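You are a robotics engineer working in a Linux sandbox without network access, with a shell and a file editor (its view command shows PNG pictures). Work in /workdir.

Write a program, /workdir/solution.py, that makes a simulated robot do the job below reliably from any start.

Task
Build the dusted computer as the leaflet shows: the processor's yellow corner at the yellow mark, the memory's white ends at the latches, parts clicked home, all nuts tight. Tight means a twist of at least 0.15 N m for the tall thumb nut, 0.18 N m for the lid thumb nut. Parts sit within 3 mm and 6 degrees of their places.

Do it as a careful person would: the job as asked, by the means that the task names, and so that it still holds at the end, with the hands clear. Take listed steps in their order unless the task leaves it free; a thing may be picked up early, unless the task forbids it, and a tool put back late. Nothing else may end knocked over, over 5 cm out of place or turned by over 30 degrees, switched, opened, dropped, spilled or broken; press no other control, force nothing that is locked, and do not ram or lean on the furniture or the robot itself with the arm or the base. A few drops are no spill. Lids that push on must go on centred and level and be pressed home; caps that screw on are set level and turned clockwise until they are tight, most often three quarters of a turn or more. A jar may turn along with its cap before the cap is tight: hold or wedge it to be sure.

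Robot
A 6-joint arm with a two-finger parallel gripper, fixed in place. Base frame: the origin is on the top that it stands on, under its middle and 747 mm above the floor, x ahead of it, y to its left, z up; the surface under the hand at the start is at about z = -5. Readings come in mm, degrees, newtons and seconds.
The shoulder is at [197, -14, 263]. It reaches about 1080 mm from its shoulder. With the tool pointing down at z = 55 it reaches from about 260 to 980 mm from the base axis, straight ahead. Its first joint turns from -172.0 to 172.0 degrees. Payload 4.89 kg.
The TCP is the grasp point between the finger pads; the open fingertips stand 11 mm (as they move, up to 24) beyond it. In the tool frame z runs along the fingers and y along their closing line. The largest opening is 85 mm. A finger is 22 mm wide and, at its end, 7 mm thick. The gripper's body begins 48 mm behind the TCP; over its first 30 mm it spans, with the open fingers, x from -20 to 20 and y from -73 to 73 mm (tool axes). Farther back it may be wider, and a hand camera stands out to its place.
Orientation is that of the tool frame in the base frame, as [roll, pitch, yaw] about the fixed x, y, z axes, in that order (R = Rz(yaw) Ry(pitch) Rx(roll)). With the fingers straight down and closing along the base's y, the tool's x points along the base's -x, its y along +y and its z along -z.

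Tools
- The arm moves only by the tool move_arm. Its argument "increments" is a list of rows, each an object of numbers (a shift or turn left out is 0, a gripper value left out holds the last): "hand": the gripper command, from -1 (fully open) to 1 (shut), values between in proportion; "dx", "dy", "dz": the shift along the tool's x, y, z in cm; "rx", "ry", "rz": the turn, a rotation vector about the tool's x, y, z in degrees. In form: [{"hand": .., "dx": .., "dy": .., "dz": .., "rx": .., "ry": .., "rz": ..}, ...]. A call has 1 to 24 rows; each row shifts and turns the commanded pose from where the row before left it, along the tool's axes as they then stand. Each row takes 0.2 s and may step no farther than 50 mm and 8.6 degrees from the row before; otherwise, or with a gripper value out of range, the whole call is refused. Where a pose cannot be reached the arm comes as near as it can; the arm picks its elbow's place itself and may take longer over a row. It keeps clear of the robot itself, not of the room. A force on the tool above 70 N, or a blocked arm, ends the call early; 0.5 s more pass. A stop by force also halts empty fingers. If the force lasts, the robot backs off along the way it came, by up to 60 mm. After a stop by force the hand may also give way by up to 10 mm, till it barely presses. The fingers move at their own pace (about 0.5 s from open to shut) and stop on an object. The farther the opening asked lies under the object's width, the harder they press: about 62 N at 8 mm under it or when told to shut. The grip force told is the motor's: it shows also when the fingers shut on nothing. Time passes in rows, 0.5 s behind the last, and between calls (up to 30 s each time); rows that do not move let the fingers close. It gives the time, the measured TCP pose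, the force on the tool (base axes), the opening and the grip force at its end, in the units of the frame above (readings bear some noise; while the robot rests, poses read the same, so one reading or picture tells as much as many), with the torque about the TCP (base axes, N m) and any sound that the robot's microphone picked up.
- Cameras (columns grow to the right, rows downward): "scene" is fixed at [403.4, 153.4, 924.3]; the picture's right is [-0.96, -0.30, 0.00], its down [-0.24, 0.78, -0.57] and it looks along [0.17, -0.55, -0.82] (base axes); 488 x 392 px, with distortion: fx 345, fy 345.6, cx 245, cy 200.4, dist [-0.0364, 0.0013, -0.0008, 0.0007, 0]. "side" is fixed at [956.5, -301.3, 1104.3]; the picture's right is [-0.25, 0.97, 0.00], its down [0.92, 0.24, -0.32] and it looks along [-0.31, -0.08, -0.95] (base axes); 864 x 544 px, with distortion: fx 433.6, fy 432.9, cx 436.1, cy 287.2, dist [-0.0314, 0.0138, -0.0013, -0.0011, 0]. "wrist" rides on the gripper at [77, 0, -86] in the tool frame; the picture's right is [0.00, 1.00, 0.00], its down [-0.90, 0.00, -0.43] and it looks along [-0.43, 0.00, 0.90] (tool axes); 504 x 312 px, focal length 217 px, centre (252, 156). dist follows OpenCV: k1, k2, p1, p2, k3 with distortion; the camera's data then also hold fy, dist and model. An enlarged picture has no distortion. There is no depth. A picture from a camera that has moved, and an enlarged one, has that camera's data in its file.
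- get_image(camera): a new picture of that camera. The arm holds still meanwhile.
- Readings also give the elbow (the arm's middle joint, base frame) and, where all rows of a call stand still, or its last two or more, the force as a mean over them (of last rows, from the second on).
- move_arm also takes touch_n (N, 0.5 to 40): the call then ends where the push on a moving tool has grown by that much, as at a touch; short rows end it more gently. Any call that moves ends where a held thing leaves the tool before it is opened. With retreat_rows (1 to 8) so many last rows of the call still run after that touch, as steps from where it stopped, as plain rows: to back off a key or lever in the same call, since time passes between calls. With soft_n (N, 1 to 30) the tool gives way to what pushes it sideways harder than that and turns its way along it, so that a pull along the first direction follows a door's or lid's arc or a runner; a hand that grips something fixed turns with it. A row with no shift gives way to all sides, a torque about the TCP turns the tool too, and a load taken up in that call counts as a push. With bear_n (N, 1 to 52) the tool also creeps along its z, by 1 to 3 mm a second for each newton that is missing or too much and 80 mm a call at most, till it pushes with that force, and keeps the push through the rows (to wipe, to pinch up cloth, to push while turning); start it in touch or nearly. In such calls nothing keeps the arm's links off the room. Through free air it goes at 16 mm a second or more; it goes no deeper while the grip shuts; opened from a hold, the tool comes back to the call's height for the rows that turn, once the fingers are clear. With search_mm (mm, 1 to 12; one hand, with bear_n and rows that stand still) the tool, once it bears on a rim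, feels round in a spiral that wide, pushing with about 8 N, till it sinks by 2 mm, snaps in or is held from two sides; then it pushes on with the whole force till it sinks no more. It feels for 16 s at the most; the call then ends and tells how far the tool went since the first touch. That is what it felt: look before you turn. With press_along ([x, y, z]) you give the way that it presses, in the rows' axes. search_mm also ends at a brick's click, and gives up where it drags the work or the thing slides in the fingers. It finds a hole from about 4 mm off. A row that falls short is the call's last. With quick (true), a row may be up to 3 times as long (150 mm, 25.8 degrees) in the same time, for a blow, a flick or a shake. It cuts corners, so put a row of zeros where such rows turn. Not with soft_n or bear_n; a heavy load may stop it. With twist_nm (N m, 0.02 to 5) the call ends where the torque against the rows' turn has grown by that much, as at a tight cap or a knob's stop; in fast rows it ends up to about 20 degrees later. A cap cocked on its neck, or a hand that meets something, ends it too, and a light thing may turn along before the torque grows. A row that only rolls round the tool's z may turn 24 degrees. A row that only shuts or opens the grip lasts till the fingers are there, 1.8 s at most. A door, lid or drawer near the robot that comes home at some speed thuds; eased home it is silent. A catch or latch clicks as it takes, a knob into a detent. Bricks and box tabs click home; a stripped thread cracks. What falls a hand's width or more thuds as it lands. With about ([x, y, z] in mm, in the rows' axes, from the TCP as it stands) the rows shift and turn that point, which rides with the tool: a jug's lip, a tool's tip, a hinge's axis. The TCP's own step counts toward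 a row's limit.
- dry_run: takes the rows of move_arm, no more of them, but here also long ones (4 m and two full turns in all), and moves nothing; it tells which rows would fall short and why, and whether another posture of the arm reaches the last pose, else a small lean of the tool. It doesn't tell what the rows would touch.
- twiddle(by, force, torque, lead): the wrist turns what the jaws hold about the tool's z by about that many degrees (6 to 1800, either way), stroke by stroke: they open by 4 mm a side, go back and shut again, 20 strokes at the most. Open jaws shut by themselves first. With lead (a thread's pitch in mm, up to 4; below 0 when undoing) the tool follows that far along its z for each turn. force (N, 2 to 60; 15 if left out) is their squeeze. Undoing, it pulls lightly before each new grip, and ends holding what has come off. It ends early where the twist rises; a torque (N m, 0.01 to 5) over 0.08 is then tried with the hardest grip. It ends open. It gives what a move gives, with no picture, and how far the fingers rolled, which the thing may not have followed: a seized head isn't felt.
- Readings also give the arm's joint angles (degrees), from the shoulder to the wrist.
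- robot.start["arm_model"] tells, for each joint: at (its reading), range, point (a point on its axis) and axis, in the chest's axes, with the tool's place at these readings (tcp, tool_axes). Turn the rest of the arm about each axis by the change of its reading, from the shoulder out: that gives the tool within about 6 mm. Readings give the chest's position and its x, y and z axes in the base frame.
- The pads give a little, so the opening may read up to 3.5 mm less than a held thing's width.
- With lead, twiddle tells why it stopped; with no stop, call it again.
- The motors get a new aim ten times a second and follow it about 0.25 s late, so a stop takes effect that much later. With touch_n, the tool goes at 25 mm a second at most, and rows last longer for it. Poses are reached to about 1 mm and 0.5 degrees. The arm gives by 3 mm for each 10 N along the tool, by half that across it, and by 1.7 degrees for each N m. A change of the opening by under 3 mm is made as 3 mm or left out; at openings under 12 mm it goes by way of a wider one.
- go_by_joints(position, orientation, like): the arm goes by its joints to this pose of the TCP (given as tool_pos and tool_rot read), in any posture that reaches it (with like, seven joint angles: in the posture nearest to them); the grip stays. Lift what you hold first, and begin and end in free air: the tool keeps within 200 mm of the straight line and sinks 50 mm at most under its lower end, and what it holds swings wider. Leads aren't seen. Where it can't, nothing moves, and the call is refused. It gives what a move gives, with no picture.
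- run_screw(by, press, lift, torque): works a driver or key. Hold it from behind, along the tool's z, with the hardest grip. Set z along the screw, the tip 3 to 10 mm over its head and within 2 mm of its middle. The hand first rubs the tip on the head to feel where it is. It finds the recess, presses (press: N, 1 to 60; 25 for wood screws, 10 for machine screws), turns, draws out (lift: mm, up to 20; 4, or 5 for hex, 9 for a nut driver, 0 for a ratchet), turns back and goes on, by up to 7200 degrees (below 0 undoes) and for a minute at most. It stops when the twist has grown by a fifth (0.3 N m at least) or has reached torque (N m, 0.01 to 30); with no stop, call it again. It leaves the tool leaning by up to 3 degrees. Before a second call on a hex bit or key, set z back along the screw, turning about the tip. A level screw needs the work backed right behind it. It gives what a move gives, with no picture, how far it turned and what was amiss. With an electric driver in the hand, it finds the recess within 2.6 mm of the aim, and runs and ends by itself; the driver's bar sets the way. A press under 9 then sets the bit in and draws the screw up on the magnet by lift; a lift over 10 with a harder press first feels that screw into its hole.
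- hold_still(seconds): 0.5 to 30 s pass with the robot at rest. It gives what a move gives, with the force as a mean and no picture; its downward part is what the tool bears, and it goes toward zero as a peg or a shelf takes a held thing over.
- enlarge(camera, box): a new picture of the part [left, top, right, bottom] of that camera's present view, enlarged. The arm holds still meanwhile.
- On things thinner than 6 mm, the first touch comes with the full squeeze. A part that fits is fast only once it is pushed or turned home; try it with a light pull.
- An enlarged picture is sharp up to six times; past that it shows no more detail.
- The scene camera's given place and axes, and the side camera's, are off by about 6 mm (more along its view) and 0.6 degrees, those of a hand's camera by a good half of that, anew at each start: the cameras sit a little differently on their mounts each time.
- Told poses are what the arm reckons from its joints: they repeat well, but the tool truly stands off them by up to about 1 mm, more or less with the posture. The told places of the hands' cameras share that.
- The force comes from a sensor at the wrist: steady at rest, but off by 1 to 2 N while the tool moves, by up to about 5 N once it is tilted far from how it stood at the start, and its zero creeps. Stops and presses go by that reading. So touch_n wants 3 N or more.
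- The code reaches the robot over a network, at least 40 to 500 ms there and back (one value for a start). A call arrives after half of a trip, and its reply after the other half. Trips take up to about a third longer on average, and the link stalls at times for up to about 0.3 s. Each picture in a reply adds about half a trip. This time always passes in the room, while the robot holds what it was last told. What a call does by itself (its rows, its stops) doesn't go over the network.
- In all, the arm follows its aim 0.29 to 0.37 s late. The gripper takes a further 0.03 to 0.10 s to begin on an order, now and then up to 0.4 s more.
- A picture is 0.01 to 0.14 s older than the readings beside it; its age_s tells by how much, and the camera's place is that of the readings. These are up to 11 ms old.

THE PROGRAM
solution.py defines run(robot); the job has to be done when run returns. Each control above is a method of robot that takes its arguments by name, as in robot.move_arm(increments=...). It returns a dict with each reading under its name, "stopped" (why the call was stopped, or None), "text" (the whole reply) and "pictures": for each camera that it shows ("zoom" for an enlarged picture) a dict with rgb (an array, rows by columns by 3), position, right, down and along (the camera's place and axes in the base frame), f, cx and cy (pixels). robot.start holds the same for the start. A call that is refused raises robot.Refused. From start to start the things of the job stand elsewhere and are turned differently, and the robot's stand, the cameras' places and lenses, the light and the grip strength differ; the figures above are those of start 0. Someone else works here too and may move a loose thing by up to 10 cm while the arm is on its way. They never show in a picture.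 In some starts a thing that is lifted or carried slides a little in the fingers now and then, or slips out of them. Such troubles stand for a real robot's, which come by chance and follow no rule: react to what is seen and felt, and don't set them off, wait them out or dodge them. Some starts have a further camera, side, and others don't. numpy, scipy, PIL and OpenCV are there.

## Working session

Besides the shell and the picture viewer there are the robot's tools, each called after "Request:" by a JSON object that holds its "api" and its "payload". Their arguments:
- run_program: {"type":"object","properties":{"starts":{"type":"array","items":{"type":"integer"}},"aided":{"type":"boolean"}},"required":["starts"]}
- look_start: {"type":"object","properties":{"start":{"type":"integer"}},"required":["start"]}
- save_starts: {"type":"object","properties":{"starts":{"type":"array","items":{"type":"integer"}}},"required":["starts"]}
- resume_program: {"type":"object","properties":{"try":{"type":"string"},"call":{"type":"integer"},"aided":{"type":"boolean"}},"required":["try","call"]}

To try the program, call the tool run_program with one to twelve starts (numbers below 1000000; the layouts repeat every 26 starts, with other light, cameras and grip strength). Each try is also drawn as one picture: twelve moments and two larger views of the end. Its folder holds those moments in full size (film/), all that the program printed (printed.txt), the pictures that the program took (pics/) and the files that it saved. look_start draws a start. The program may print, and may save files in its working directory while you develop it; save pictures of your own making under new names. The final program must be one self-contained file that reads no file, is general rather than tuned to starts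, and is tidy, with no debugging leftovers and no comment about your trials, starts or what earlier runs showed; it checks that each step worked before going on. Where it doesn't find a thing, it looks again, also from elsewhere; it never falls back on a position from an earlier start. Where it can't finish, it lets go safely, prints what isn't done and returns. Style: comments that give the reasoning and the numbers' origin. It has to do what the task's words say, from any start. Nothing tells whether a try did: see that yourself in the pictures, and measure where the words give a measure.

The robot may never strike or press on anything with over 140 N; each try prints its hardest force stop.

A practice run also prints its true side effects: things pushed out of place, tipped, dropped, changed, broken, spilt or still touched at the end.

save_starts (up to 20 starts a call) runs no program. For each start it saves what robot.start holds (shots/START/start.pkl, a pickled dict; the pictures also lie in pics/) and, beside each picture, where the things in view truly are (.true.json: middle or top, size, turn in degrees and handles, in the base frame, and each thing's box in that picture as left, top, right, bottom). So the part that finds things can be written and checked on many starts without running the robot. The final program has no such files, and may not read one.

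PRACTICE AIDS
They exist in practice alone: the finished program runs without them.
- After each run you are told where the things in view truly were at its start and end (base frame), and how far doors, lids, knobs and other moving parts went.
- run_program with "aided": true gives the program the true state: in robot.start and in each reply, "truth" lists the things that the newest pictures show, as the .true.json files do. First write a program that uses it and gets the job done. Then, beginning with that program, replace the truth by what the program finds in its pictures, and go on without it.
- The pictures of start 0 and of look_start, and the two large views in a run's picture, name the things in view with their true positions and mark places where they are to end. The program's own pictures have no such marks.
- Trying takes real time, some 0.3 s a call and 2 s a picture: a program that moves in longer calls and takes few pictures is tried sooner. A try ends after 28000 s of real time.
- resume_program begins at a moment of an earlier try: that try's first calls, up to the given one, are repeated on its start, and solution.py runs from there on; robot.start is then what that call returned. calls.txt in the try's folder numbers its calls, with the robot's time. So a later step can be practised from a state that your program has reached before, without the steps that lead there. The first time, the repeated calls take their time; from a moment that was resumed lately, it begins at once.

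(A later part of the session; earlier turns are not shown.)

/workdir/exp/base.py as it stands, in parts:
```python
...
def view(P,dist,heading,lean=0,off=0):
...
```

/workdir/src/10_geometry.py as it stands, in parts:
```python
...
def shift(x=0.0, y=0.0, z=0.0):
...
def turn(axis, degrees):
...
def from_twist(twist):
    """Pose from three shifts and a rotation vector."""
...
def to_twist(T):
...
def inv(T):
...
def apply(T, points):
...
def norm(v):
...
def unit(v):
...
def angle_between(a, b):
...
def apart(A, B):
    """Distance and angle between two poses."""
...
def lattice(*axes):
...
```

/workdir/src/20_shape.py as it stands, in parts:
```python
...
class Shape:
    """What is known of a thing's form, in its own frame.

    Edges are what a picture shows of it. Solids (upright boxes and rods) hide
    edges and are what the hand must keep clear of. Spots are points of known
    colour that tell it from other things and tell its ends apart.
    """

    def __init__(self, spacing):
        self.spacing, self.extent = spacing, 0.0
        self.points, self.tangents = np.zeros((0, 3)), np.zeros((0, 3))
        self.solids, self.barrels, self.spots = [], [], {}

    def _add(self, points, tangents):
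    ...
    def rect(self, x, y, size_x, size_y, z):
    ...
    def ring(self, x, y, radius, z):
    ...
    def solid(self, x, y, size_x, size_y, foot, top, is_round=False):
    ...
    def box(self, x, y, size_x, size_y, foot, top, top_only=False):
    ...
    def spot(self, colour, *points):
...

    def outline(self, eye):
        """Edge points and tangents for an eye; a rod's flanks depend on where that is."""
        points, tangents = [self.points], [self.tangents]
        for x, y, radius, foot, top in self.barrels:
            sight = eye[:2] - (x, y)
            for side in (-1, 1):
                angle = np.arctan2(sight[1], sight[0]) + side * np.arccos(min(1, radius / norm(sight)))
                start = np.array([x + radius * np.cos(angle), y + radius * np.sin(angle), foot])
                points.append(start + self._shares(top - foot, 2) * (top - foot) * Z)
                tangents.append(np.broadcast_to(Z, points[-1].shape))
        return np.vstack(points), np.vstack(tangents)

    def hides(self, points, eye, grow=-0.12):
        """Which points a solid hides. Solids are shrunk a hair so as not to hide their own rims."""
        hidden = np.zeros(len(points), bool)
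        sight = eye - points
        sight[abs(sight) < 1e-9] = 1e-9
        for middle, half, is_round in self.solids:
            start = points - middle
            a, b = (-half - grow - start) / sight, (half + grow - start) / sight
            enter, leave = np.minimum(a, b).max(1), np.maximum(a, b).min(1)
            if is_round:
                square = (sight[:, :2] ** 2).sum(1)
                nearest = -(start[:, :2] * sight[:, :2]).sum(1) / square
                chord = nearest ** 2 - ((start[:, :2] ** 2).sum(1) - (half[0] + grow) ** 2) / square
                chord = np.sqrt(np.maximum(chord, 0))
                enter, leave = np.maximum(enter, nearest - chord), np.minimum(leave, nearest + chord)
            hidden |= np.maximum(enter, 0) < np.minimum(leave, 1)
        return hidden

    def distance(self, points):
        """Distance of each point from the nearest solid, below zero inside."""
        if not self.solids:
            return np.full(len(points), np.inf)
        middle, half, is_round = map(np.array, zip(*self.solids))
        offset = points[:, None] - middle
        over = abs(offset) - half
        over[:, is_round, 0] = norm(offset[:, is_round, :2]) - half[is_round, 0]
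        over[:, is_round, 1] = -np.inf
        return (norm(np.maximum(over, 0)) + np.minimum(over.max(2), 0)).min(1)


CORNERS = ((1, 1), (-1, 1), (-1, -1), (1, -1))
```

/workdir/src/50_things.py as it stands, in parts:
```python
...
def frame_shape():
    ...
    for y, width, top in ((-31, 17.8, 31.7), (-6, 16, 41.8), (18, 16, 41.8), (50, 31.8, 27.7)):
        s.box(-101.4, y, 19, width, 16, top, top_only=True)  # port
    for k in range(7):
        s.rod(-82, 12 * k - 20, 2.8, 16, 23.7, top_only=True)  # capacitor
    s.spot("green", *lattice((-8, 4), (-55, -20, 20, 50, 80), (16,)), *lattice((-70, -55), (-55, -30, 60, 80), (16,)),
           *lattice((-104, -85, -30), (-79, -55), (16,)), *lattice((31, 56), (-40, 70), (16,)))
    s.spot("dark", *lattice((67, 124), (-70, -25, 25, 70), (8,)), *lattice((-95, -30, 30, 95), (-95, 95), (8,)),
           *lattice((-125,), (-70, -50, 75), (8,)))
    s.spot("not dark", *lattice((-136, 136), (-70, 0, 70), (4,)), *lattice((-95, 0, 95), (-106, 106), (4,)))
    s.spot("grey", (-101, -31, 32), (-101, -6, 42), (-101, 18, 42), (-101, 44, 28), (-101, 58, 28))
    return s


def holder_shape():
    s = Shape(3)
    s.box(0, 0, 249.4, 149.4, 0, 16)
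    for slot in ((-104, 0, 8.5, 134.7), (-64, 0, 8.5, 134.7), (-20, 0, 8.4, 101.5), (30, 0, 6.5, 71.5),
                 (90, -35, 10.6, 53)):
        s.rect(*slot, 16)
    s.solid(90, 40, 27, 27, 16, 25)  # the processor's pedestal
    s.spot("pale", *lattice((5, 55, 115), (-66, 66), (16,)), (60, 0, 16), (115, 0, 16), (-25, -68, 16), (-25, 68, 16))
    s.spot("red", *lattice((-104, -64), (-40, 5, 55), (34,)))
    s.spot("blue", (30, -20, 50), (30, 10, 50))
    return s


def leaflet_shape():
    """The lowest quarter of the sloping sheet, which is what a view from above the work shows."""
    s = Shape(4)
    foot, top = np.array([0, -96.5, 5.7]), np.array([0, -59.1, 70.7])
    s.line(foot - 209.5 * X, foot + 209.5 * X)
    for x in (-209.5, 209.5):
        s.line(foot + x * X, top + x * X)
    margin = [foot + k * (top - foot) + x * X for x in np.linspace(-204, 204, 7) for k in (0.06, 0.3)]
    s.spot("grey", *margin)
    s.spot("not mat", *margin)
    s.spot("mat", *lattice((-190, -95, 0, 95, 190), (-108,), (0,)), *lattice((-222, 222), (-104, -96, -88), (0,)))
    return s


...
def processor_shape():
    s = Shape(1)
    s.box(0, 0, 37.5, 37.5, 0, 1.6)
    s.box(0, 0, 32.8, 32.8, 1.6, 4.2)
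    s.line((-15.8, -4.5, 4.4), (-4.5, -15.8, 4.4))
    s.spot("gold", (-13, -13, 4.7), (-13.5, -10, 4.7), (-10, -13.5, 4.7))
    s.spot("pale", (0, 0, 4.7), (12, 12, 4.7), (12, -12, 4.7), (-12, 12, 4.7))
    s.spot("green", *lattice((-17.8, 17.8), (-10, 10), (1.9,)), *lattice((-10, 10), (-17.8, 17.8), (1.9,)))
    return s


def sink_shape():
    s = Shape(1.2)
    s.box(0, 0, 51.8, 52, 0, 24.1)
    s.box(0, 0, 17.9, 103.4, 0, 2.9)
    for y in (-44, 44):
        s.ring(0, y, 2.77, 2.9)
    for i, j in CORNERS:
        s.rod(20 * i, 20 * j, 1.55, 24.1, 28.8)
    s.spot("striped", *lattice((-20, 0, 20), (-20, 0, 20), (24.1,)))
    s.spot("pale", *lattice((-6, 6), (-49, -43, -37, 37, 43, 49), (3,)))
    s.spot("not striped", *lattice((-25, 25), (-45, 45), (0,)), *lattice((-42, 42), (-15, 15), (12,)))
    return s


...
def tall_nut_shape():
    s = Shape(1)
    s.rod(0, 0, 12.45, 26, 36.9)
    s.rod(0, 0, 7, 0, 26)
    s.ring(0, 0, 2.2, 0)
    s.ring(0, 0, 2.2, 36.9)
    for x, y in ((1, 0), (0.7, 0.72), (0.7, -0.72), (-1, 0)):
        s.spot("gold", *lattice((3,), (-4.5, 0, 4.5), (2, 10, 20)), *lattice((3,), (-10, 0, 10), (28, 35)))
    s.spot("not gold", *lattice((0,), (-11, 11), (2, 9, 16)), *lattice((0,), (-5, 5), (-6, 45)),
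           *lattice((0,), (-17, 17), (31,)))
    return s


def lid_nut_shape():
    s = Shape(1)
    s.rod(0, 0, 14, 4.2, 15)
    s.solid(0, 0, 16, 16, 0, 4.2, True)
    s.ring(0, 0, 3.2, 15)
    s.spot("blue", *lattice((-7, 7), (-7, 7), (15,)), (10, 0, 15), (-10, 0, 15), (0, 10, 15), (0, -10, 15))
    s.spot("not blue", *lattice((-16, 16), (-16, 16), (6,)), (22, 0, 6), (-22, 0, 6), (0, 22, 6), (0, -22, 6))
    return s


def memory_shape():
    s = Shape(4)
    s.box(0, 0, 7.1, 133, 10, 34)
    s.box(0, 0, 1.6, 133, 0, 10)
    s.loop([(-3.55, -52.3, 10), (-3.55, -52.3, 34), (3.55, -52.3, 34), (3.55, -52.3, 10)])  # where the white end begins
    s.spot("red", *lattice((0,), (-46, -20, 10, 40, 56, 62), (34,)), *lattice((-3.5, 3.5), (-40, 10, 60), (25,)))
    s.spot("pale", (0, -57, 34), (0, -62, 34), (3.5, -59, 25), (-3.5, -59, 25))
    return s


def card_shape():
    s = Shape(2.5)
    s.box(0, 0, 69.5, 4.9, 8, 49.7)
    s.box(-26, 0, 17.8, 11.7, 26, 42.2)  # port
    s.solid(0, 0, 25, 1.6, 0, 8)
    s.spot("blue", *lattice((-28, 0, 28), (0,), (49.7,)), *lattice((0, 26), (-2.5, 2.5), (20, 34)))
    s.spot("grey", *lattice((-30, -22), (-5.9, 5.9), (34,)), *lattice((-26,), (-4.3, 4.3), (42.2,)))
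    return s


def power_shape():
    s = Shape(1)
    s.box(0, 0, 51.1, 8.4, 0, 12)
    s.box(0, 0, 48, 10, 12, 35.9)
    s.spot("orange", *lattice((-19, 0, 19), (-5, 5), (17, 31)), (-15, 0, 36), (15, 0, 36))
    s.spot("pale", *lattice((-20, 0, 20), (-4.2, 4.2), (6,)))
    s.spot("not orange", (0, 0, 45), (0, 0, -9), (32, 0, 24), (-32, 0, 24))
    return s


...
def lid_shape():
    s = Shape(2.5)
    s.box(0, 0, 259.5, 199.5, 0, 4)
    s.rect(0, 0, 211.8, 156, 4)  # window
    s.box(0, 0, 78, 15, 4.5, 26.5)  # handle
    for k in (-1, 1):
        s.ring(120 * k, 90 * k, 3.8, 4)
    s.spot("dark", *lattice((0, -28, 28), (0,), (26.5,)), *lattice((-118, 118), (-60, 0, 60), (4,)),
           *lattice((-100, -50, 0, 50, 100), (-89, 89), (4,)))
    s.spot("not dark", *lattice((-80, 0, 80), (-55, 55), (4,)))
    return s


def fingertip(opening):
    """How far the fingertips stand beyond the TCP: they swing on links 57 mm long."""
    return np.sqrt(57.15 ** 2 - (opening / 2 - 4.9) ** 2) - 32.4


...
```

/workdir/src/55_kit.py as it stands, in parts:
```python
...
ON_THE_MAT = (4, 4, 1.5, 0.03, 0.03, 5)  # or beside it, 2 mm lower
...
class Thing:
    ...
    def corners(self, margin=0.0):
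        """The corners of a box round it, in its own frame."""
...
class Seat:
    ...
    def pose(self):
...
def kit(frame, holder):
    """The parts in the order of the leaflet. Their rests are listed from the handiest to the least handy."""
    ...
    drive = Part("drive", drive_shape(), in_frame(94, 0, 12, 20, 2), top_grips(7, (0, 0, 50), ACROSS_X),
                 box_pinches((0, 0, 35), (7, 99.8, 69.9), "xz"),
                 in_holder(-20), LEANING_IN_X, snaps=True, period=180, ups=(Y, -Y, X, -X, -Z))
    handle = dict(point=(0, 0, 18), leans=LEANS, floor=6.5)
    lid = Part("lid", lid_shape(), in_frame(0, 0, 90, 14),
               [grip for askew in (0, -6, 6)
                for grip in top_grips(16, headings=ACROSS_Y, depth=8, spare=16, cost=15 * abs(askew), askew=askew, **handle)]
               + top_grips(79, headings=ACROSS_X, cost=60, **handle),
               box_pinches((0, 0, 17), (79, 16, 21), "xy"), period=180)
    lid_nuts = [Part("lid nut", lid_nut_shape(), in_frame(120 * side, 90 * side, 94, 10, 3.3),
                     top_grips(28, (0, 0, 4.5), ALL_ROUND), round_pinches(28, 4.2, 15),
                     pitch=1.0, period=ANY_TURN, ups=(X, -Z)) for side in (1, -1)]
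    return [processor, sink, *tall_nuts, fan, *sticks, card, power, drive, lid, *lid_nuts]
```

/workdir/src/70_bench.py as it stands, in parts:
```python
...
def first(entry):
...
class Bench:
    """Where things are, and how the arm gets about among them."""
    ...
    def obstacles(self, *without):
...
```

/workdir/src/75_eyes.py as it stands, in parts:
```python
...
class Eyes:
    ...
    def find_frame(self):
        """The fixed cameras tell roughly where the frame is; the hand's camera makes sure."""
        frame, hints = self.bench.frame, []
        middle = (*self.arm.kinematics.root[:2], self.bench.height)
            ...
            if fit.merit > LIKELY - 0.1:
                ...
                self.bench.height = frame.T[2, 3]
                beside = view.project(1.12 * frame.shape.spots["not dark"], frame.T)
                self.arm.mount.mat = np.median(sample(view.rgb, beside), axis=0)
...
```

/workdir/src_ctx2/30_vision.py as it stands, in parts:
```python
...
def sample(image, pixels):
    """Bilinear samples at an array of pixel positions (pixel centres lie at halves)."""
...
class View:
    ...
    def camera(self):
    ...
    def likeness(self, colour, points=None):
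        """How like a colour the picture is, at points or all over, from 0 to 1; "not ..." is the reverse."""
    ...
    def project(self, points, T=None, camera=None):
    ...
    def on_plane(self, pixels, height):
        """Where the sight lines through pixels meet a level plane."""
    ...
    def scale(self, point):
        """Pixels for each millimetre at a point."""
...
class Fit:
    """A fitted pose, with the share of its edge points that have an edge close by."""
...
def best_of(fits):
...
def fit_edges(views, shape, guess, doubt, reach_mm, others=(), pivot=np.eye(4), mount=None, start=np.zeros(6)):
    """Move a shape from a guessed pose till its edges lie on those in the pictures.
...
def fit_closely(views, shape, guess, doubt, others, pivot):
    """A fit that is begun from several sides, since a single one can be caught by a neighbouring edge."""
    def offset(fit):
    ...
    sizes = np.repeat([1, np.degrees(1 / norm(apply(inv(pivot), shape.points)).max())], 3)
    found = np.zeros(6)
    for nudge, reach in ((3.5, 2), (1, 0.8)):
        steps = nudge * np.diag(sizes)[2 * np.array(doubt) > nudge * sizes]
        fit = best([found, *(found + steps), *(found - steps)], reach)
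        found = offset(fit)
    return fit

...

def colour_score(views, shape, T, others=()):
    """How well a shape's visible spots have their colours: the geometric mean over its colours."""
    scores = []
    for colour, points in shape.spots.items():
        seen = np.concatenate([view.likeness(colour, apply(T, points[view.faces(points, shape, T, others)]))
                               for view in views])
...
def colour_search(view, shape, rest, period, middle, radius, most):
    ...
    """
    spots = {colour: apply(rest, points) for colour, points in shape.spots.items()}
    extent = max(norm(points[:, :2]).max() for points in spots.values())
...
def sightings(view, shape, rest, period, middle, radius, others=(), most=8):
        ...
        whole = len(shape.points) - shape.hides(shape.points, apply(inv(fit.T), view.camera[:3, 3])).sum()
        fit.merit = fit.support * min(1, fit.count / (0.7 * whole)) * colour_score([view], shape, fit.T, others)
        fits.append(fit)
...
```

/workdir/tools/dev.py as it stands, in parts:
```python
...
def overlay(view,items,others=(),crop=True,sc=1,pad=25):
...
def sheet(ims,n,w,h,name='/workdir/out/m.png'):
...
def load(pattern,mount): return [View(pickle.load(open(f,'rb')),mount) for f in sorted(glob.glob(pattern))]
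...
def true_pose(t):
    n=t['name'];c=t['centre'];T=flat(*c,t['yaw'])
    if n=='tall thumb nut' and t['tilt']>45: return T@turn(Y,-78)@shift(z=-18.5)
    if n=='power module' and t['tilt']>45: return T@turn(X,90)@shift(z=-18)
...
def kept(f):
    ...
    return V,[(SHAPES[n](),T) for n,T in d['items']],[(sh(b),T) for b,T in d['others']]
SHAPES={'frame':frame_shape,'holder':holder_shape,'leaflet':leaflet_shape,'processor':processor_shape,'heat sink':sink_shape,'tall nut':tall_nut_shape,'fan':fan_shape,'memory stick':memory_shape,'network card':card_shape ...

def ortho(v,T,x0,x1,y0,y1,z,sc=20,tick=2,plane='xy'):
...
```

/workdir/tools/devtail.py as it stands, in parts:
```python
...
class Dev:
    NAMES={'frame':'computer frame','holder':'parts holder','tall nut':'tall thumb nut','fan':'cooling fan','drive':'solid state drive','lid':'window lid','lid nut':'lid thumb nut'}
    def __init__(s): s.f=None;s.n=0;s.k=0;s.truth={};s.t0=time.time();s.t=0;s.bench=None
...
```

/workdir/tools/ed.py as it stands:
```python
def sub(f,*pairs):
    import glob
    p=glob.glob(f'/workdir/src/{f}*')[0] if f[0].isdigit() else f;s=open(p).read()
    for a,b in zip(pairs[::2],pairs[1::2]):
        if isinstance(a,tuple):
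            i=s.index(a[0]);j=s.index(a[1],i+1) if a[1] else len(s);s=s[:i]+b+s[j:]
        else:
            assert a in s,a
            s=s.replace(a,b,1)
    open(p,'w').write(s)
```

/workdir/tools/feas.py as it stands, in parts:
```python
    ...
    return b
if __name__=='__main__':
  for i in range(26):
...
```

```bash
cd /workdir && cat >> tools/selfc.py <<'EOF'
rest=[(f,q) for f,q,P,t in bad if min(f[k] for k in f if k.endswith(('plate',)))>20 and min(f[k] for k in f if k.endswith(('mast','base')) and k[:2]!='up')>3]
for f,q in sorted(rest,key=lambda x:x[1][3]): print(q[[0,1,3,4,5]].round(),{k:round(v) for k,v in f.items() if v<50 and k[:2]!='up'})
print('ok')
for f,q in sorted(ok,key=lambda x:norm((x[1]-[-10,47,0,157,240,106,20])*[0,.2,0,3,.5,.3,0]))[:5]: print(q[[0,1,3,4,5]].round(),{k:round(v) for k,v in f.items() if v<50 and k[:2]!='up'})
EOF
python3 tools/selfc.py | tail -n +16 | cut -c1-170
```

```text
[-96. -39. 136.  71.  80.] {'w1-mast': 44, 'hand-up': 25}
[-80. -22. 145.  73.  63.] {'hand-up': 20, 'cam-up': 44}
[ 18.  53. 149. 254. 144.] {'w1-plate': 39, 'w2-plate': 38, 'w3-fore': 12, 'hand-fore': 12}
[ 18.  57. 154. 236. 143.] {'fore-plate': 31, 'fore-base': 27, 'w1-plate': 20, 'w1-base': 30, 'w2-plate': 26, 'w3-fore': 32, 'hand-fore': 23}
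[-53.  53. 155. 255.  73.] {'fore-plate': 26, 'fore-base': 32, 'w1-plate': 29, 'w1-base': 36, 'w2-up': 48, 'w3-up': 34, 'w3-fore': 43}
[-16.  52. 155. 234. 102.] {'fore-plate': 45, 'fore-base': 32, 'w1-plate': 46, 'w1-base': 35}
[-17.  51. 155. 251. 126.] {'fore-plate': 49, 'fore-base': 33, 'w1-plate': 49, 'w1-base': 36, 'w3-up': 42, 'w3-fore': 39, 'hand-fore': 44}
[-64. -37. 159. 149. 144.] {'fore-base': 8, 'w1-base': 11, 'w2-base': 41, 'w1-up': 37, 'w2-up': 23, 'w3-fore': 42, 'hand-fore': 31}
[  2.   1. 159. 195.  56.] {'fore-base': 5, 'w1-base': 18, 'w1-up': 37, 'w2-up': 25}
[-104.   14.  159.  203.   61.] {'fore-mast': 24, 'fore-base': 17, 'w1-mast': 15, 'w1-base': 26, 'w1-up': 36, 'w2-up': 25}
[ -8.  18. 160. 170. 104.] {'fore-base': 18, 'w1-base': 24, 'w1-up': 33, 'w2-up': 18}
[  2. -37. 160. 134.  35.] {'fore-base': 4, 'w1-base': 7, 'w2-base': 39, 'w1-up': 32, 'w2-up': 19}
[-85.  15. 160. 179.  41.] {'fore-base': 13, 'w1-base': 21, 'w1-up': 31, 'w2-up': 17}
[ 11.  17. 160. 179.  52.] {'fore-base': 15, 'w1-base': 21, 'w1-up': 30, 'w2-up': 16}
ok
[-16.  46. 156. 230. 102.] {'fore-base': 32, 'w1-base': 35}
[-17.  39. 157. 241. 126.] {'fore-base': 33, 'w1-base': 36, 'w1-up': 50, 'w2-up': 48, 'w3-up': 50, 'w3-fore': 47}
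[-17.  45. 156. 246. 126.] {'fore-base': 33, 'w1-base': 36, 'w3-up': 44, 'w3-fore': 43, 'hand-fore': 49}
[-17.  32. 158. 234. 126.] {'fore-base': 33, 'w1-base': 36, 'w1-up': 46, 'w2-up': 42}
[-16.  40. 157. 224. 102.] {'fore-base': 32, 'w1-base': 35, 'w1-up': 50, 'w2-up': 44}
```

```bash
cd /workdir && python3 tools/v.py 3 560 400 runs/025_start17/v0126_look.pkl runs/025_start8/v0156_look.pkl runs/025_start8/v0515_look.pkl runs/025_start3/v0451_look.pkl runs/025_start3/v0457_look.pkl runs/024_start6/v0182_built.pkl
```

```text
(no output)
```

View /workdir/out/m.png

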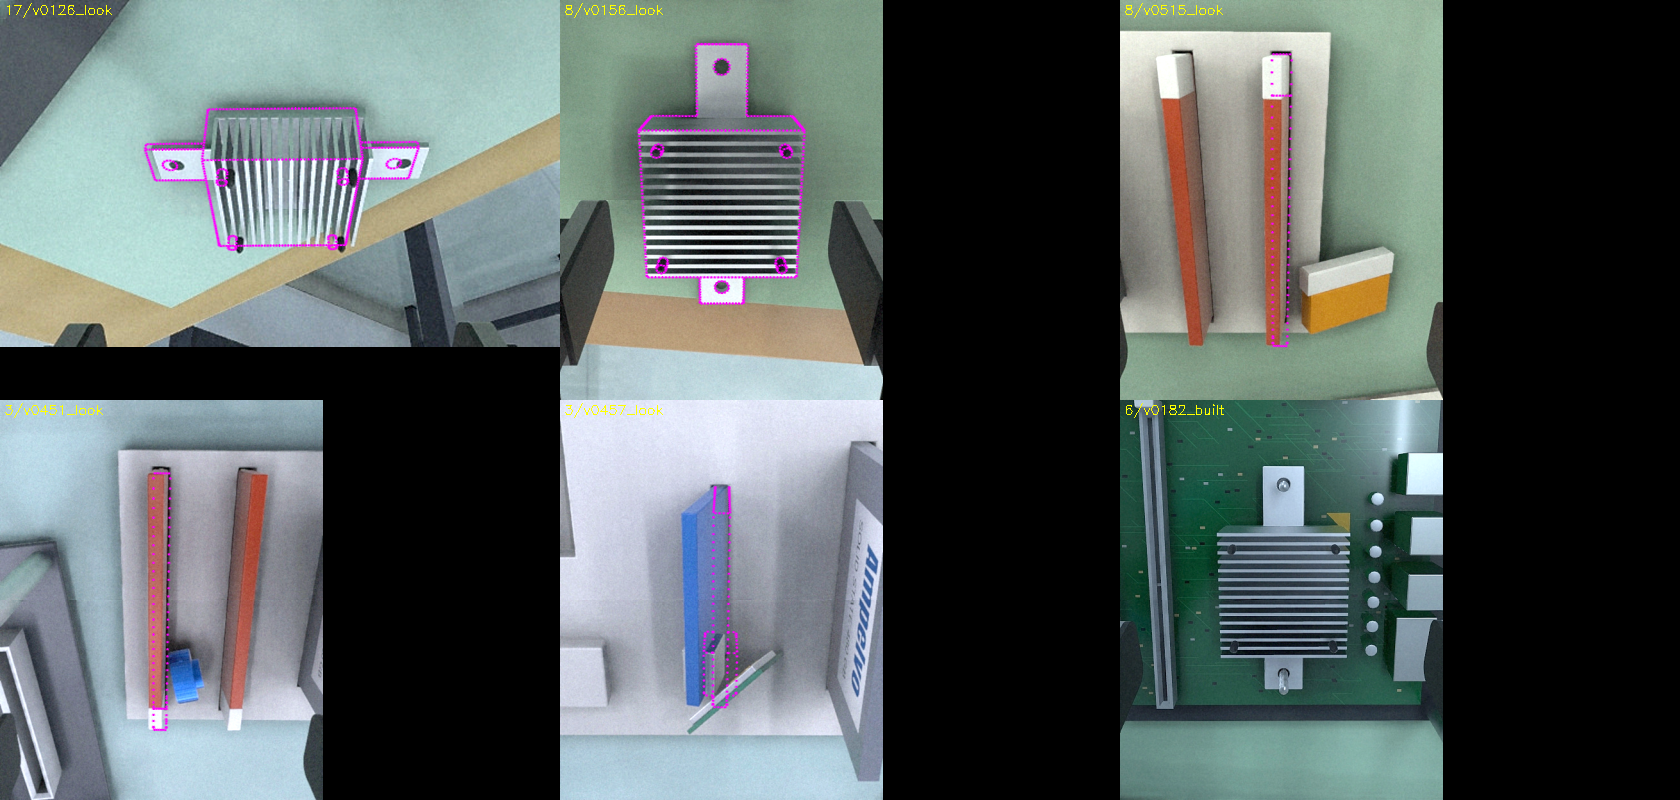

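```bash
cd /workdir && cat > /tmp/t.py <<'EOF'
exec(open('/workdir/tools/dev.py').read())
V,items,others=kept('runs/025_start17/v0126_look.pkl')
s,T=items[0];G=T@inv(from_twist(np.array([4.29,.32,-1.93,0,0,-.11])))
for dy in (0,2,3.5,5):
    f=fit_edges(V,s,G,ON_THE_MAT,2,others,start=np.array([0,dy,0,0,0,0.]));print(dy,to_twist(inv(G)@f.T),f.support,colour_score(V,s,f.T,others))
f=fit_edges(V,s,G@shift(0,3.5,0),(4,4,4,3,3,3),2,others);print(to_twist(inv(G)@f.T),f.support)
V2,it,o=kept('runs/025_start8/v0156_look.pkl')
sheet([overlay(V[0],[(s,f.T)]),ortho(V2[-1],it[0][1],-30,30,-30,30,24.1,12,4)],2,760,720)
EOF
python3 /tmp/t.py
```

```text
0 [ 2.13  0.43 -2.16 -0.   -0.    0.19] 0.3431952662721893 0.9708966
2 [-0.16  1.87  0.37 -0.    0.    0.41] 0.3221343873517787 0.9736538
3.5 [ 1.96  3.39  0.23  0.02 -0.01 -0.03] 0.7976424361493124 0.9734782
5 [-1.81  4.97  2.68 -0.    0.   -1.09] 0.36363636363636365 0.9786814
[ 1.76  3.53 -0.11  0.17 -3.33 -0.17] 0.5579567779960707
```

View /workdir/out/m.png

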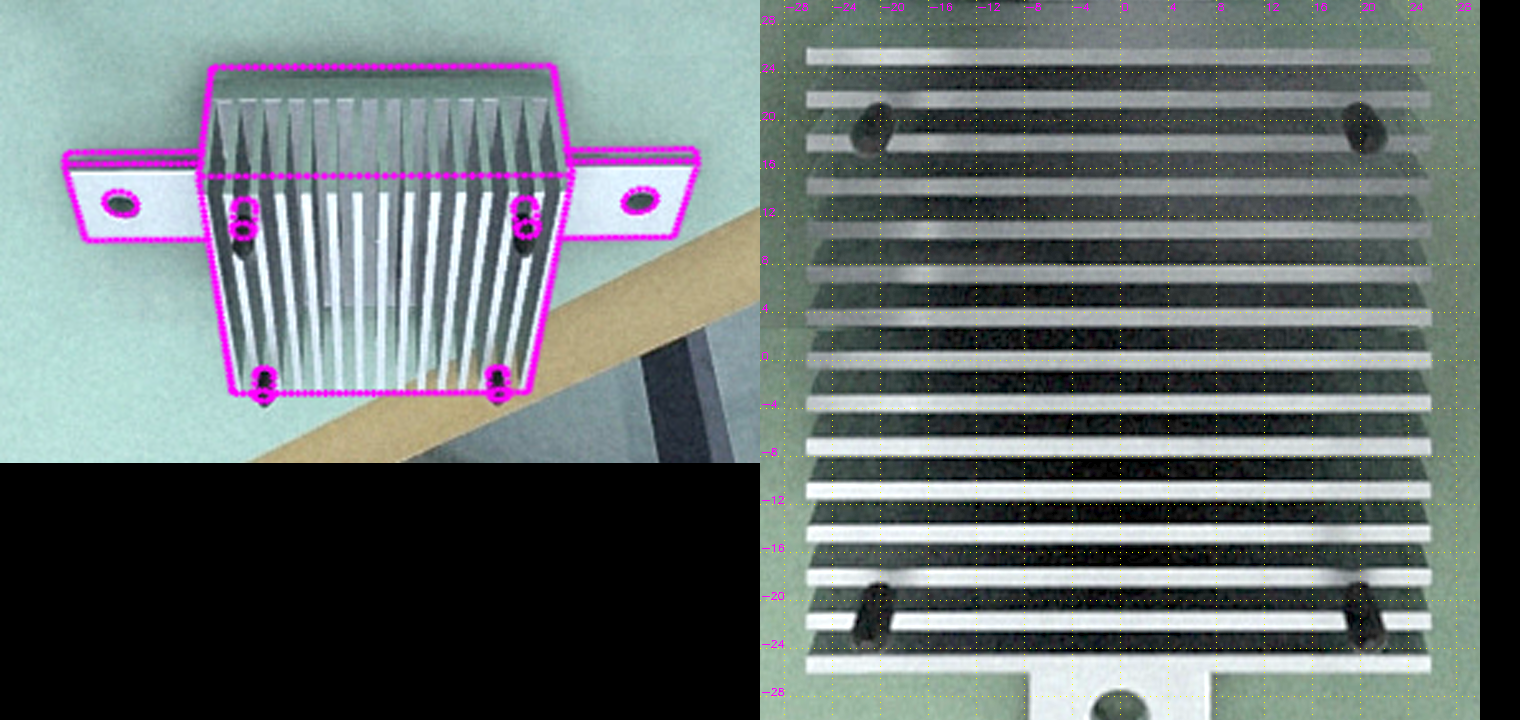

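```bash
cd /workdir && cat > tools/drops.py <<'EOF'
exec(open('/workdir/tools/dev.py').read())
N={'frame':'computer frame','holder':'parts holder','tall nut':'tall thumb nut','fan':'cooling fan','drive':'solid state drive','lid':'window lid','lid nut':'lid thumb nut'}
NAMES=[p.name for p in kit(None,None)]
def cases():
    for f in sorted(glob.glob('/workdir/runs/025*/d*.pkl')):
        d=pickle.load(open(f,'rb'));name=NAMES[d['k']]
        t=min(d['truth'][N.get(name,name)],key=lambda t:norm(np.subtract(t['centre'],d['slip'][:3,3])[:2]))
        yield f,d,name,t
if __name__=='__main__':
    ims=[]
    for f,d,name,t in cases():
        V,_,_=kept(f.replace('/d0','/v0').replace('.pkl','_drop.pkl'));v=V[1]
        c=v.project(np.array(t['centre']));r=int(v.scale(np.array(t['centre']))*(max(t['size'])/2+28))
        im=cv2.getRectSubPix(np.ascontiguousarray(v.rgb[...,::-1]),(2*r,2*r),tuple(c));im=(255*np.clip(im/max(60,np.percentile(v.rgb,99)),0,1)**.8).astype(np.uint8)
        im=cv2.resize(im,(215,215),interpolation=cv2.INTER_AREA)
        cv2.putText(im,'%s t%d d%d'%(f.split('start')[1][:-4],t['tilt'],norm(np.subtract(t['centre'],d['slip'][:3,3])[:2])),(2,12),0,.42,(0,255,255));ims.append(im)
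    sheet(ims,9,215,215)
EOF
python3 tools/drops.py
```

```text
(no output)
```

View /workdir/out/m.png

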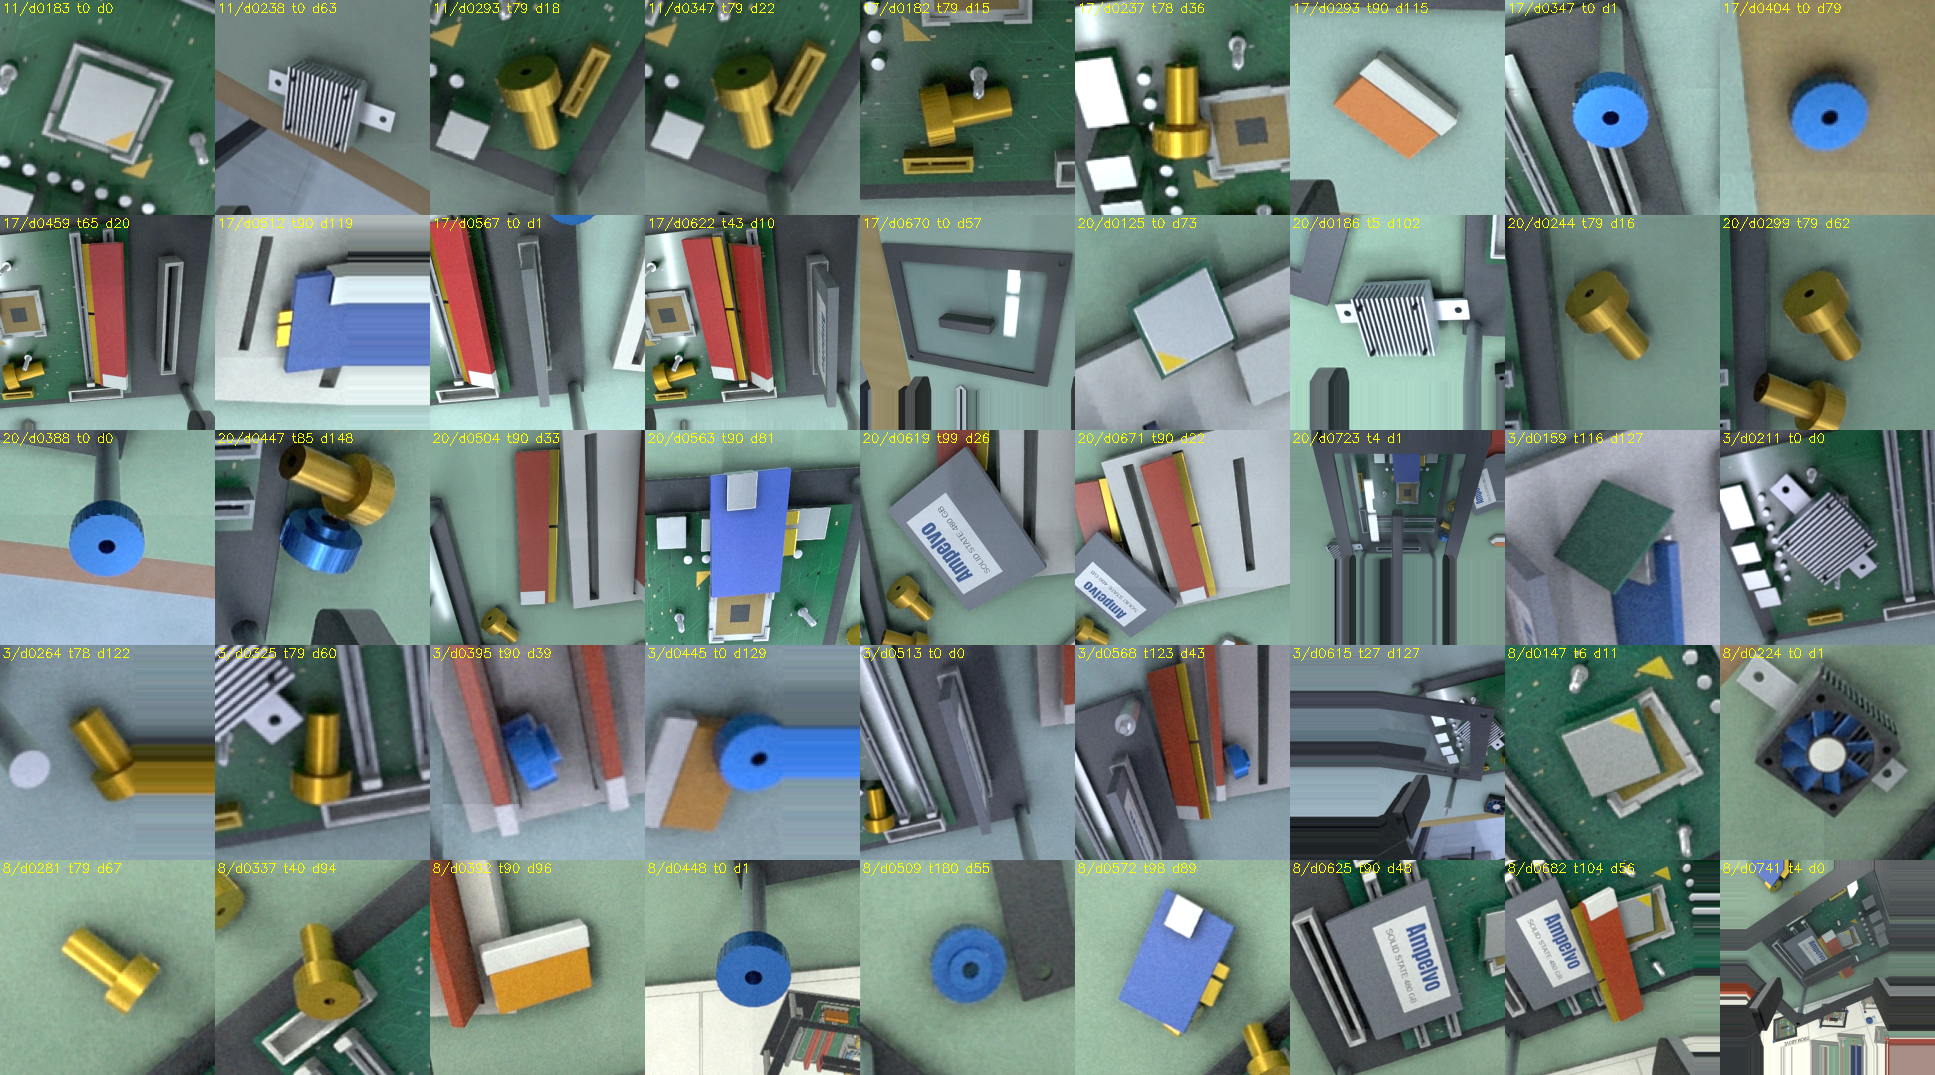

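```bash
cd /workdir && cp -r src src_ctx3 && cat > /tmp/e.py <<'EOF'
exec(open('/workdir/tools/ed.py').read())
sub('20',('    def hides(self','    def distance'),'''    def crossings(self, points, eye, grow):
        """For each solid, the share of the way from each point to the eye where it leaves that solid, or 0."""
        sight = eye - points
        sight[abs(sight) < 1e-9] = 1e-9
        for middle, half, is_round in self.solids:
            start = points - middle
            a, b = (-half - grow - start) / sight, (half + grow - start) / sight
            enter, leave = np.minimum(a, b).max(1), np.maximum(a, b).min(1)
            if is_round:
                square = (sight[:, :2] ** 2).sum(1)
                nearest = -(start[:, :2] * sight[:, :2]).sum(1) / square
                chord = nearest ** 2 - ((start[:, :2] ** 2).sum(1) - (half[0] + grow) ** 2) / square
                chord = np.sqrt(np.maximum(chord, 0))
                enter, leave = np.maximum(enter, nearest - chord), np.minimum(leave, nearest + chord)
            yield leave * (np.maximum(enter, 0) < np.minimum(leave, 1))

    def hides(self, points, eye, grow=-0.12):
        """Which points a solid hides. Solids are shrunk a hair so as not to hide their own rims."""
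        return sum(self.crossings(points, eye, grow), np.zeros(len(points))) > 0

    def skin(self, count):
        """Points strewn evenly over the surface, and the outward normals there."""
        points = RANDOM.uniform(self.points.min(0) - 1, self.points.max(0) + 1, (400 * count, 3))
        points = points[abs(self.distance(points) + 0.4) < 0.4][:count]
        return points, unit(np.stack([self.distance(points + e) - self.distance(points - e) for e in NUDGES], -1))

''','CORNERS = ((1, 1), (-1, 1), (-1, -1), (1, -1))','''CORNERS = ((1, 1), (-1, 1), (-1, -1), (1, -1))
NUDGES = 0.01 * np.eye(3)
RANDOM = np.random.default_rng(0)''',
'''self.solids, self.barrels, self.spots = [], [], {}''','''self.solids, self.barrels, self.spots, self.surround = [], [], {}, {}''',
'''    def outline(self, eye)''','''    def beside(self, colour, *points):
        self.surround[colour] = np.array(points, float)

    def outline(self, eye)''',
'''colour that tell it from other things and tell its ends apart.''','''colour that tell it from other things and tell its ends apart; its surround
    is the same for the free mat about it.''')
s=open('/workdir/src/50_things.py').read()
import re
s=s.replace('s.spot("not dark"','s.beside("not dark"').replace('s.spot("not striped"','s.beside("not striped"').replace('s.spot("not gold"','s.beside("not gold"').replace('s.spot("not blue"','s.beside("not blue"').replace('s.spot("not orange"','s.beside("not orange"').replace('s.spot("mat"','s.beside("mat"')
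s=s.replace('s.spot("red", *lattice((-104','s.beside("red", *lattice((-104').replace('s.spot("blue", (30, -20','s.beside("blue", (30, -20')
open('/workdir/src/50_things.py','w').write(s)
sub('50','''    for x, y in ((1, 0), (0.7, 0.72), (0.7, -0.72), (-1, 0)):
        s.spot("gold"''','''    s.spot("gold"''',
'''    s.box(0, 0, 259.5, 199.5, 0, 4)
    s.rect(0, 0, 211.8, 156, 4)  # window
''','''    for z in (0, 4):
        s.rect(0, 0, 259.5, 199.5, z)
    s.rect(0, 0, 211.8, 156, 4)  # window
''','''        s.ring(120 * k, 90 * k, 3.8, 4)
''','''        s.solid(117.83 * k, 0, 23.85, 199.5, 0, 4)
        s.solid(0, 88.87 * k, 259.5, 21.75, 0, 4)
        s.ring(120 * k, 90 * k, 3.8, 4)
''','def fingertip(','''def lid_bulk():
    s = lid_shape()
    s.solid(0, 0, 212, 156, 0, 4)  # the pane, which does not show
    return s


def fingertip(''',
'''    s.solid(0, 0, 16, 16, 0, 4.2, True)
''','''    s.solid(0, 0, 18, 18, 0, 4.2, True)
    s.ring(0, 0, 9, 0)
    s.ring(0, 0, 3.2, 0)
''',
'''    s.solid(0, 0, 25, 1.6, 0, 8)
''','''    s.box(0, 0, 25, 1.6, 0, 8)
    s.spot("gold", *lattice((-9, 1, 9), (-0.8, 0.8), (4,)))
''',
'''    s.spot("pale", (0, -57, 34)''','''    s.spot("gold", *lattice((-0.8, 0.8), (-40, 0, 40), (4,)))
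    s.spot("pale", (0, -57, 34)''',
'''(-17.8, 17.8), (1.9,)))
''','''(-17.8, 17.8), (1.9,)),
           *lattice((-10, 10), (-10, 10), (0,)))
''')
sub('55','"xy"), period=180)\n    lid_nuts','"xy"), period=180, bulk=lid_bulk())\n    lid_nuts')
sub('30','''def colour_score(views, shape, T, others=()):''','''def colour_score(views, shape, T, others=(), surround=()):''','for colour, points in shape.spots.items():\n        seen','for colour, points in dict(surround, **shape.spots).items():\n        seen',
'for colour, points in shape.spots.items()}','for colour, points in (shape.spots | shape.surround).items()}',
'''        fit.merit = fit.support * min(1, fit.count / (0.7 * whole)) * colour_score([view], shape, fit.T, others)''','''        colours = colour_score([view], shape, fit.T, others, shape.surround)
        fit.merit = fit.support * min(1, fit.count / (0.7 * whole)) * colours''',
'''    for nudge, reach in ((3.5, 2), (1, 0.8)):
        steps = nudge * np.diag(sizes)[2 * np.array(doubt) > nudge * sizes]
        fit = best([found, *(found + steps), *(found - steps)], reach)
        found = offset(fit)
    return fit''','''    fit = Fit(guess, 0.0, 0)
    for nudge, reach in ((3.5, 2), (2, 1.3), (3.5, 2), (1, 0.8)):
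        if nudge == 1 or fit.support < 0.75:
            steps = nudge * np.diag(sizes)[2 * np.array(doubt) > nudge * sizes]
            fit = best(offset(fit) + np.vstack([np.zeros(6), steps, -steps]), reach)
    return fit''','    found = np.zeros(6)\n','')
sub('75','frame.shape.spots["not dark"]','frame.shape.surround["not dark"]')
EOF
python3 /tmp/e.py
cat > src/35_search.py <<'EOF'
# ------------------------------------------------------------------ search
# A part that has fallen may lie any way up on anything. It is found as the
# pose whose silhouettes best cover what the known things leave unexplained.

class Clues:
    """What a view tells of where a shape may be, on a coarse grid of its pixels.

    The grid holds the evidence, from -1 (a known thing shows here) to 1 (only the shape's colours do),
    and the height of the known thing, below which nothing can show.
    """

    STEP = 3

    def __init__(self, view, shape, others, ground):
        self.view = view
        grid = np.stack(np.meshgrid(*((np.arange(side // self.STEP) + 0.5) * self.STEP for side in view.size)), -1)
        self.pixels, eye = grid.reshape(-1, 2), view.camera[:3, 3]
        points, hues = view.on_plane(self.pixels, ground), sample(view.hues, self.pixels)[:, :3]
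        shares = np.float32([np.zeros(len(points))] + [
            share for other, T in [*view.blinds, *others]
            for share in other.crossings(apply(inv(T), points), apply(inv(T), eye), 0)])
        labels = shares.argmax(0)
        known = view.likeness("mat", points).reshape(grid.shape[:2])
        for label in np.unique(labels[labels > 0]):
            # A solid has the colour that most of its pixels have; its rim may be a cell off.
            near = cv2.dilate(np.uint8(labels == label).reshape(known.shape), np.ones((3, 3))) > 0
            beyond = (hues[near.ravel()] - np.median(hues[labels == label], axis=0)) / SHADING
            known[near] = np.maximum(known[near], np.exp(-(beyond ** 2).sum(1)))
        like = np.max([view.likeness(colour, points) for colour in shape.spots if not colour.startswith("not")], axis=0)
        evidence = cv2.GaussianBlur(np.float32(like.reshape(known.shape) * (1.3 - known) - 0.3), (0, 0), 0.8)
        self.grid = np.dstack([evidence, ground + (shares.max(0) * (eye[2] - ground)).reshape(known.shape)])
        self.grid = np.float32(self.grid)

    def places(self, count, heights):
        """Points at some heights that the evidence suggests."""
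        weights = np.maximum(cv2.GaussianBlur(self.grid[..., 0], (0, 0), 3).ravel(), 0.01) ** 4
        picked = RANDOM.choice(len(weights), count, p=weights / weights.sum())
        return self.view.on_plane(self.pixels[picked], RANDOM.uniform(*heights, (count, 1)))

    def cover(self, points, normals):
        """The evidence that the silhouette of each row of surface points covers."""
        evidence, height = np.moveaxis(sample(self.grid, self.view.project(points) / self.STEP), -1, 0)
        facing = abs(np.einsum("npk,nk->np", normals, unit(self.view.camera[:3, 3] - points[:, 0])))
        return (evidence * facing * (points[..., 2] > height - 2)).mean(1)


SHADING = np.float32([0.2, 0.25, 0.5])  # how much a plain surface's hues vary with the light on it


def silhouette_search(views, shape, others, ground, heights, chains=30):
    """Likely poses of a shape whose middle lies between two heights, best first.

    Random poses, some for each view, climb by ever smaller random steps.
    """
    clues = [Clues(view, shape, others, ground) for view in views]
    points, normals = shape.skin(120)
    middle = points.mean(0)

    def fittest(places, turns, brood):
        spread = turns.transpose(0, 2, 1)
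        scores = sum(clue.cover(places[:, None] + (points - middle) @ spread, normals @ spread) for clue in clues)
        best = brood * np.arange(len(scores) // brood) + scores.reshape(-1, brood).argmax(1)
        return places[best], turns[best], scores[best]

    places = np.vstack([clue.places(20 * chains, heights) for clue in clues])
    places, turns, scores = fittest(places, Rotation.random(len(places), RANDOM).as_matrix(), 20)
    for step in np.geomspace(0.5, 0.03, 30):  # radians, and shares of the shape's size
        steps = RANDOM.normal(0, step, (len(places), 8, 6)) * np.linspace(0, 1, 8)[:, None]
        steps = (steps * (RANDOM.random(steps.shape) < 0.5)).reshape(-1, 6)
        places, turns, scores = fittest(np.repeat(places, 8, 0) + norm(points - middle).mean() * steps[:, :3],
                                        np.repeat(turns, 8, 0) @ Rotation.from_rotvec(steps[:, 3:]).as_matrix(), 8)
    return [pose(turns[k], places[k]) @ shift(*-middle) for k in np.argsort(-scores)]


ANYHOW = (4, 4, 4, 8, 8, 8)  # how far a pose from the silhouettes may be off


def locate(views, thing, others, ground, heights):
    """The best fit of a thing that may lie anyhow."""
    shape, centre = thing.shape, shift(*thing.corners().mean(0))

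    def fitted(guess):
        fit = fit_edges(views, shape, guess, ANYHOW, 3, others, centre)
        fit.merit = fit.support * fit.count ** 0.25 * (0.5 + colour_score(views, shape, fit.T, others))
        return fit

    def spread(T):
        """The middle and the moments of the edge points, which are alike for poses that look alike."""
        points = apply(T, shape.points)
        return np.r_[points.mean(0), np.cov(points.T).ravel() / shape.extent * 3]

    guesses = []
    for guess in silhouette_search(views, shape, others, ground, heights):
        if len(guesses) < 10 and all(norm(spread(guess) - spread(other)) > 2 + len(guesses) for other in guesses):
            guesses.append(guess)
    DEV.fits = fits = list(map(fitted, guesses))
    fit = best_of(fits)
    # A silhouette does not tell the ends and faces apart; edges and colours do.
    size = np.ptp(shape.points, axis=0)
    flips = [turn(X, over) @ turn(Z, angle) for over in (0, 180)
             for angle in range(0, thing.period, 90 if abs(size[0] - size[1]) < 2 else 180)]
    fit = best_of(fitted(fit.T @ centre @ flip @ inv(centre)) for flip in flips)
    return fit_closely(views, shape, fit.T, ANYHOW, others, centre)
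EOF
cat > tools/loc.py <<'EOF'
__name__='x';exec(open('/workdir/tools/drops.py').read())
class DEV: pass
ims=[];known={}
try: known=pickle.load(open('/workdir/out/known.pkl','rb'))
except Exception: pass
for f,d,name,t in cases():
    tag=f.split('start')[1][:-4]
    if not any(tag.startswith(a) for a in sys.argv[2:]): continue
    V,_,_=kept(f.replace('/d0','/v0').replace('.pkl','_drop.pkl'))
    b=Bench(None);things=(b.frame,b.holder,b.leaflet,*b.parts)
    for th,T in zip(things,d['T']): th.T=T
    for g in glob.glob('/workdir/out/known/%s_*'%tag.split('/')[0]):
        k,T=pickle.load(open(g,'rb'))
        if g[-5:]<tag[-5:] and k!=d['k']: b.parts[k].T=T
    p=b.parts[d['k']];t0=time.time();O=b.obstacles(p,b.stand)
    fit=locate(V,p,O,d['height'],(d['height'],d['height']+(115 if 'lid' in name else 60)))
    m=apply(fit.T,(0,0,t['size'][2]/2));t=min(d['truth'][N.get(name,name)],key=lambda t:norm(m-t['centre']))
    e=norm(m-t['centre']);tl=angle_between(fit.T[:3,2],Z)-t['tilt'];ok=e<2.5 and abs(tl)<4
    if ok: pickle.dump((d['k'],fit.T),open('/workdir/out/known/'+tag.replace('/','_'),'wb'))
    print(tag,name,'OK' if ok else 'BAD %.1f %.0f'%(e,tl),'%.2f %.2f %d #%d %.0fs'%(fit.support,fit.merit,fit.count,np.argmax([x.merit for x in DEV.fits]),time.time()-t0),flush=True)
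    if not ok or len(sys.argv[2])>4:
        for v in V[1:5:3]: ims.append(overlay(v,[(p.shape,fit.T)],O,pad=70))
if ims: sheet(ims,6,300,260,sys.argv[1])
EOF
mkdir -p out/known; export OMP_NUM_THREADS=1 OPENBLAS_NUM_THREADS=1; (timeout 560 python3 tools/loc.py out/a.png 11 17 > /tmp/a.txt 2>&1 & timeout 560 python3 tools/loc.py out/b.png 20 > /tmp/b.txt 2>&1; wait); cat /tmp/a.txt /tmp/b.txt
```

```text
11/d0183 processor BAD 68.9 162 0.38 0.35 634 #5 28s
11/d0238 heat sink BAD 179.3 8 0.03 0.00 2988 #0 33s
11/d0293 tall nut OK 0.84 0.79 1421 #2 15s
11/d0347 tall nut OK 0.82 0.80 1476 #2 15s
17/d0182 tall nut OK 0.83 0.78 1462 #1 17s
17/d0237 tall nut BAD 6.5 -35 0.48 0.43 1460 #1 21s
17/d0293 power module OK 0.85 0.85 2566 #1 19s
17/d0347 lid nut OK 0.82 0.82 1106 #2 14s
17/d0404 lid nut OK 0.88 0.86 1168 #2 15s
17/d0459 memory stick OK 0.66 0.64 1085 #3 24s
17/d0512 network card OK 0.85 0.85 1247 #2 19s
17/d0567 drive BAD 115.4 94 0.31 0.24 1027 #6 22s
17/d0622 memory stick BAD 1.5 -6 0.67 0.67 1454 #3 23s
17/d0670 lid OK 0.83 0.82 5289 #6 25s
20/d0125 processor OK 0.88 0.83 2735 #3 24s
20/d0186 heat sink OK 0.85 0.85 3743 #3 26s
20/d0244 tall nut OK 0.86 0.83 1479 #1 17s
20/d0299 tall nut OK 0.82 0.66 1710 #0 17s
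20/d0388 lid nut OK 0.86 0.86 1162 #1 14s
20/d0447 lid nut BAD 5.2 -58 0.46 0.33 916 #3 21s
20/d0504 memory stick OK 0.69 0.54 1333 #9 25s
20/d0563 network card OK 0.69 0.61 1310 #2 24s
20/d0619 drive OK 0.87 0.83 1615 #5 17s
20/d0671 memory stick OK 0.56 0.56 1291 #2 24s
20/d0723 lid OK 0.77 0.77 3450 #0 23s
```

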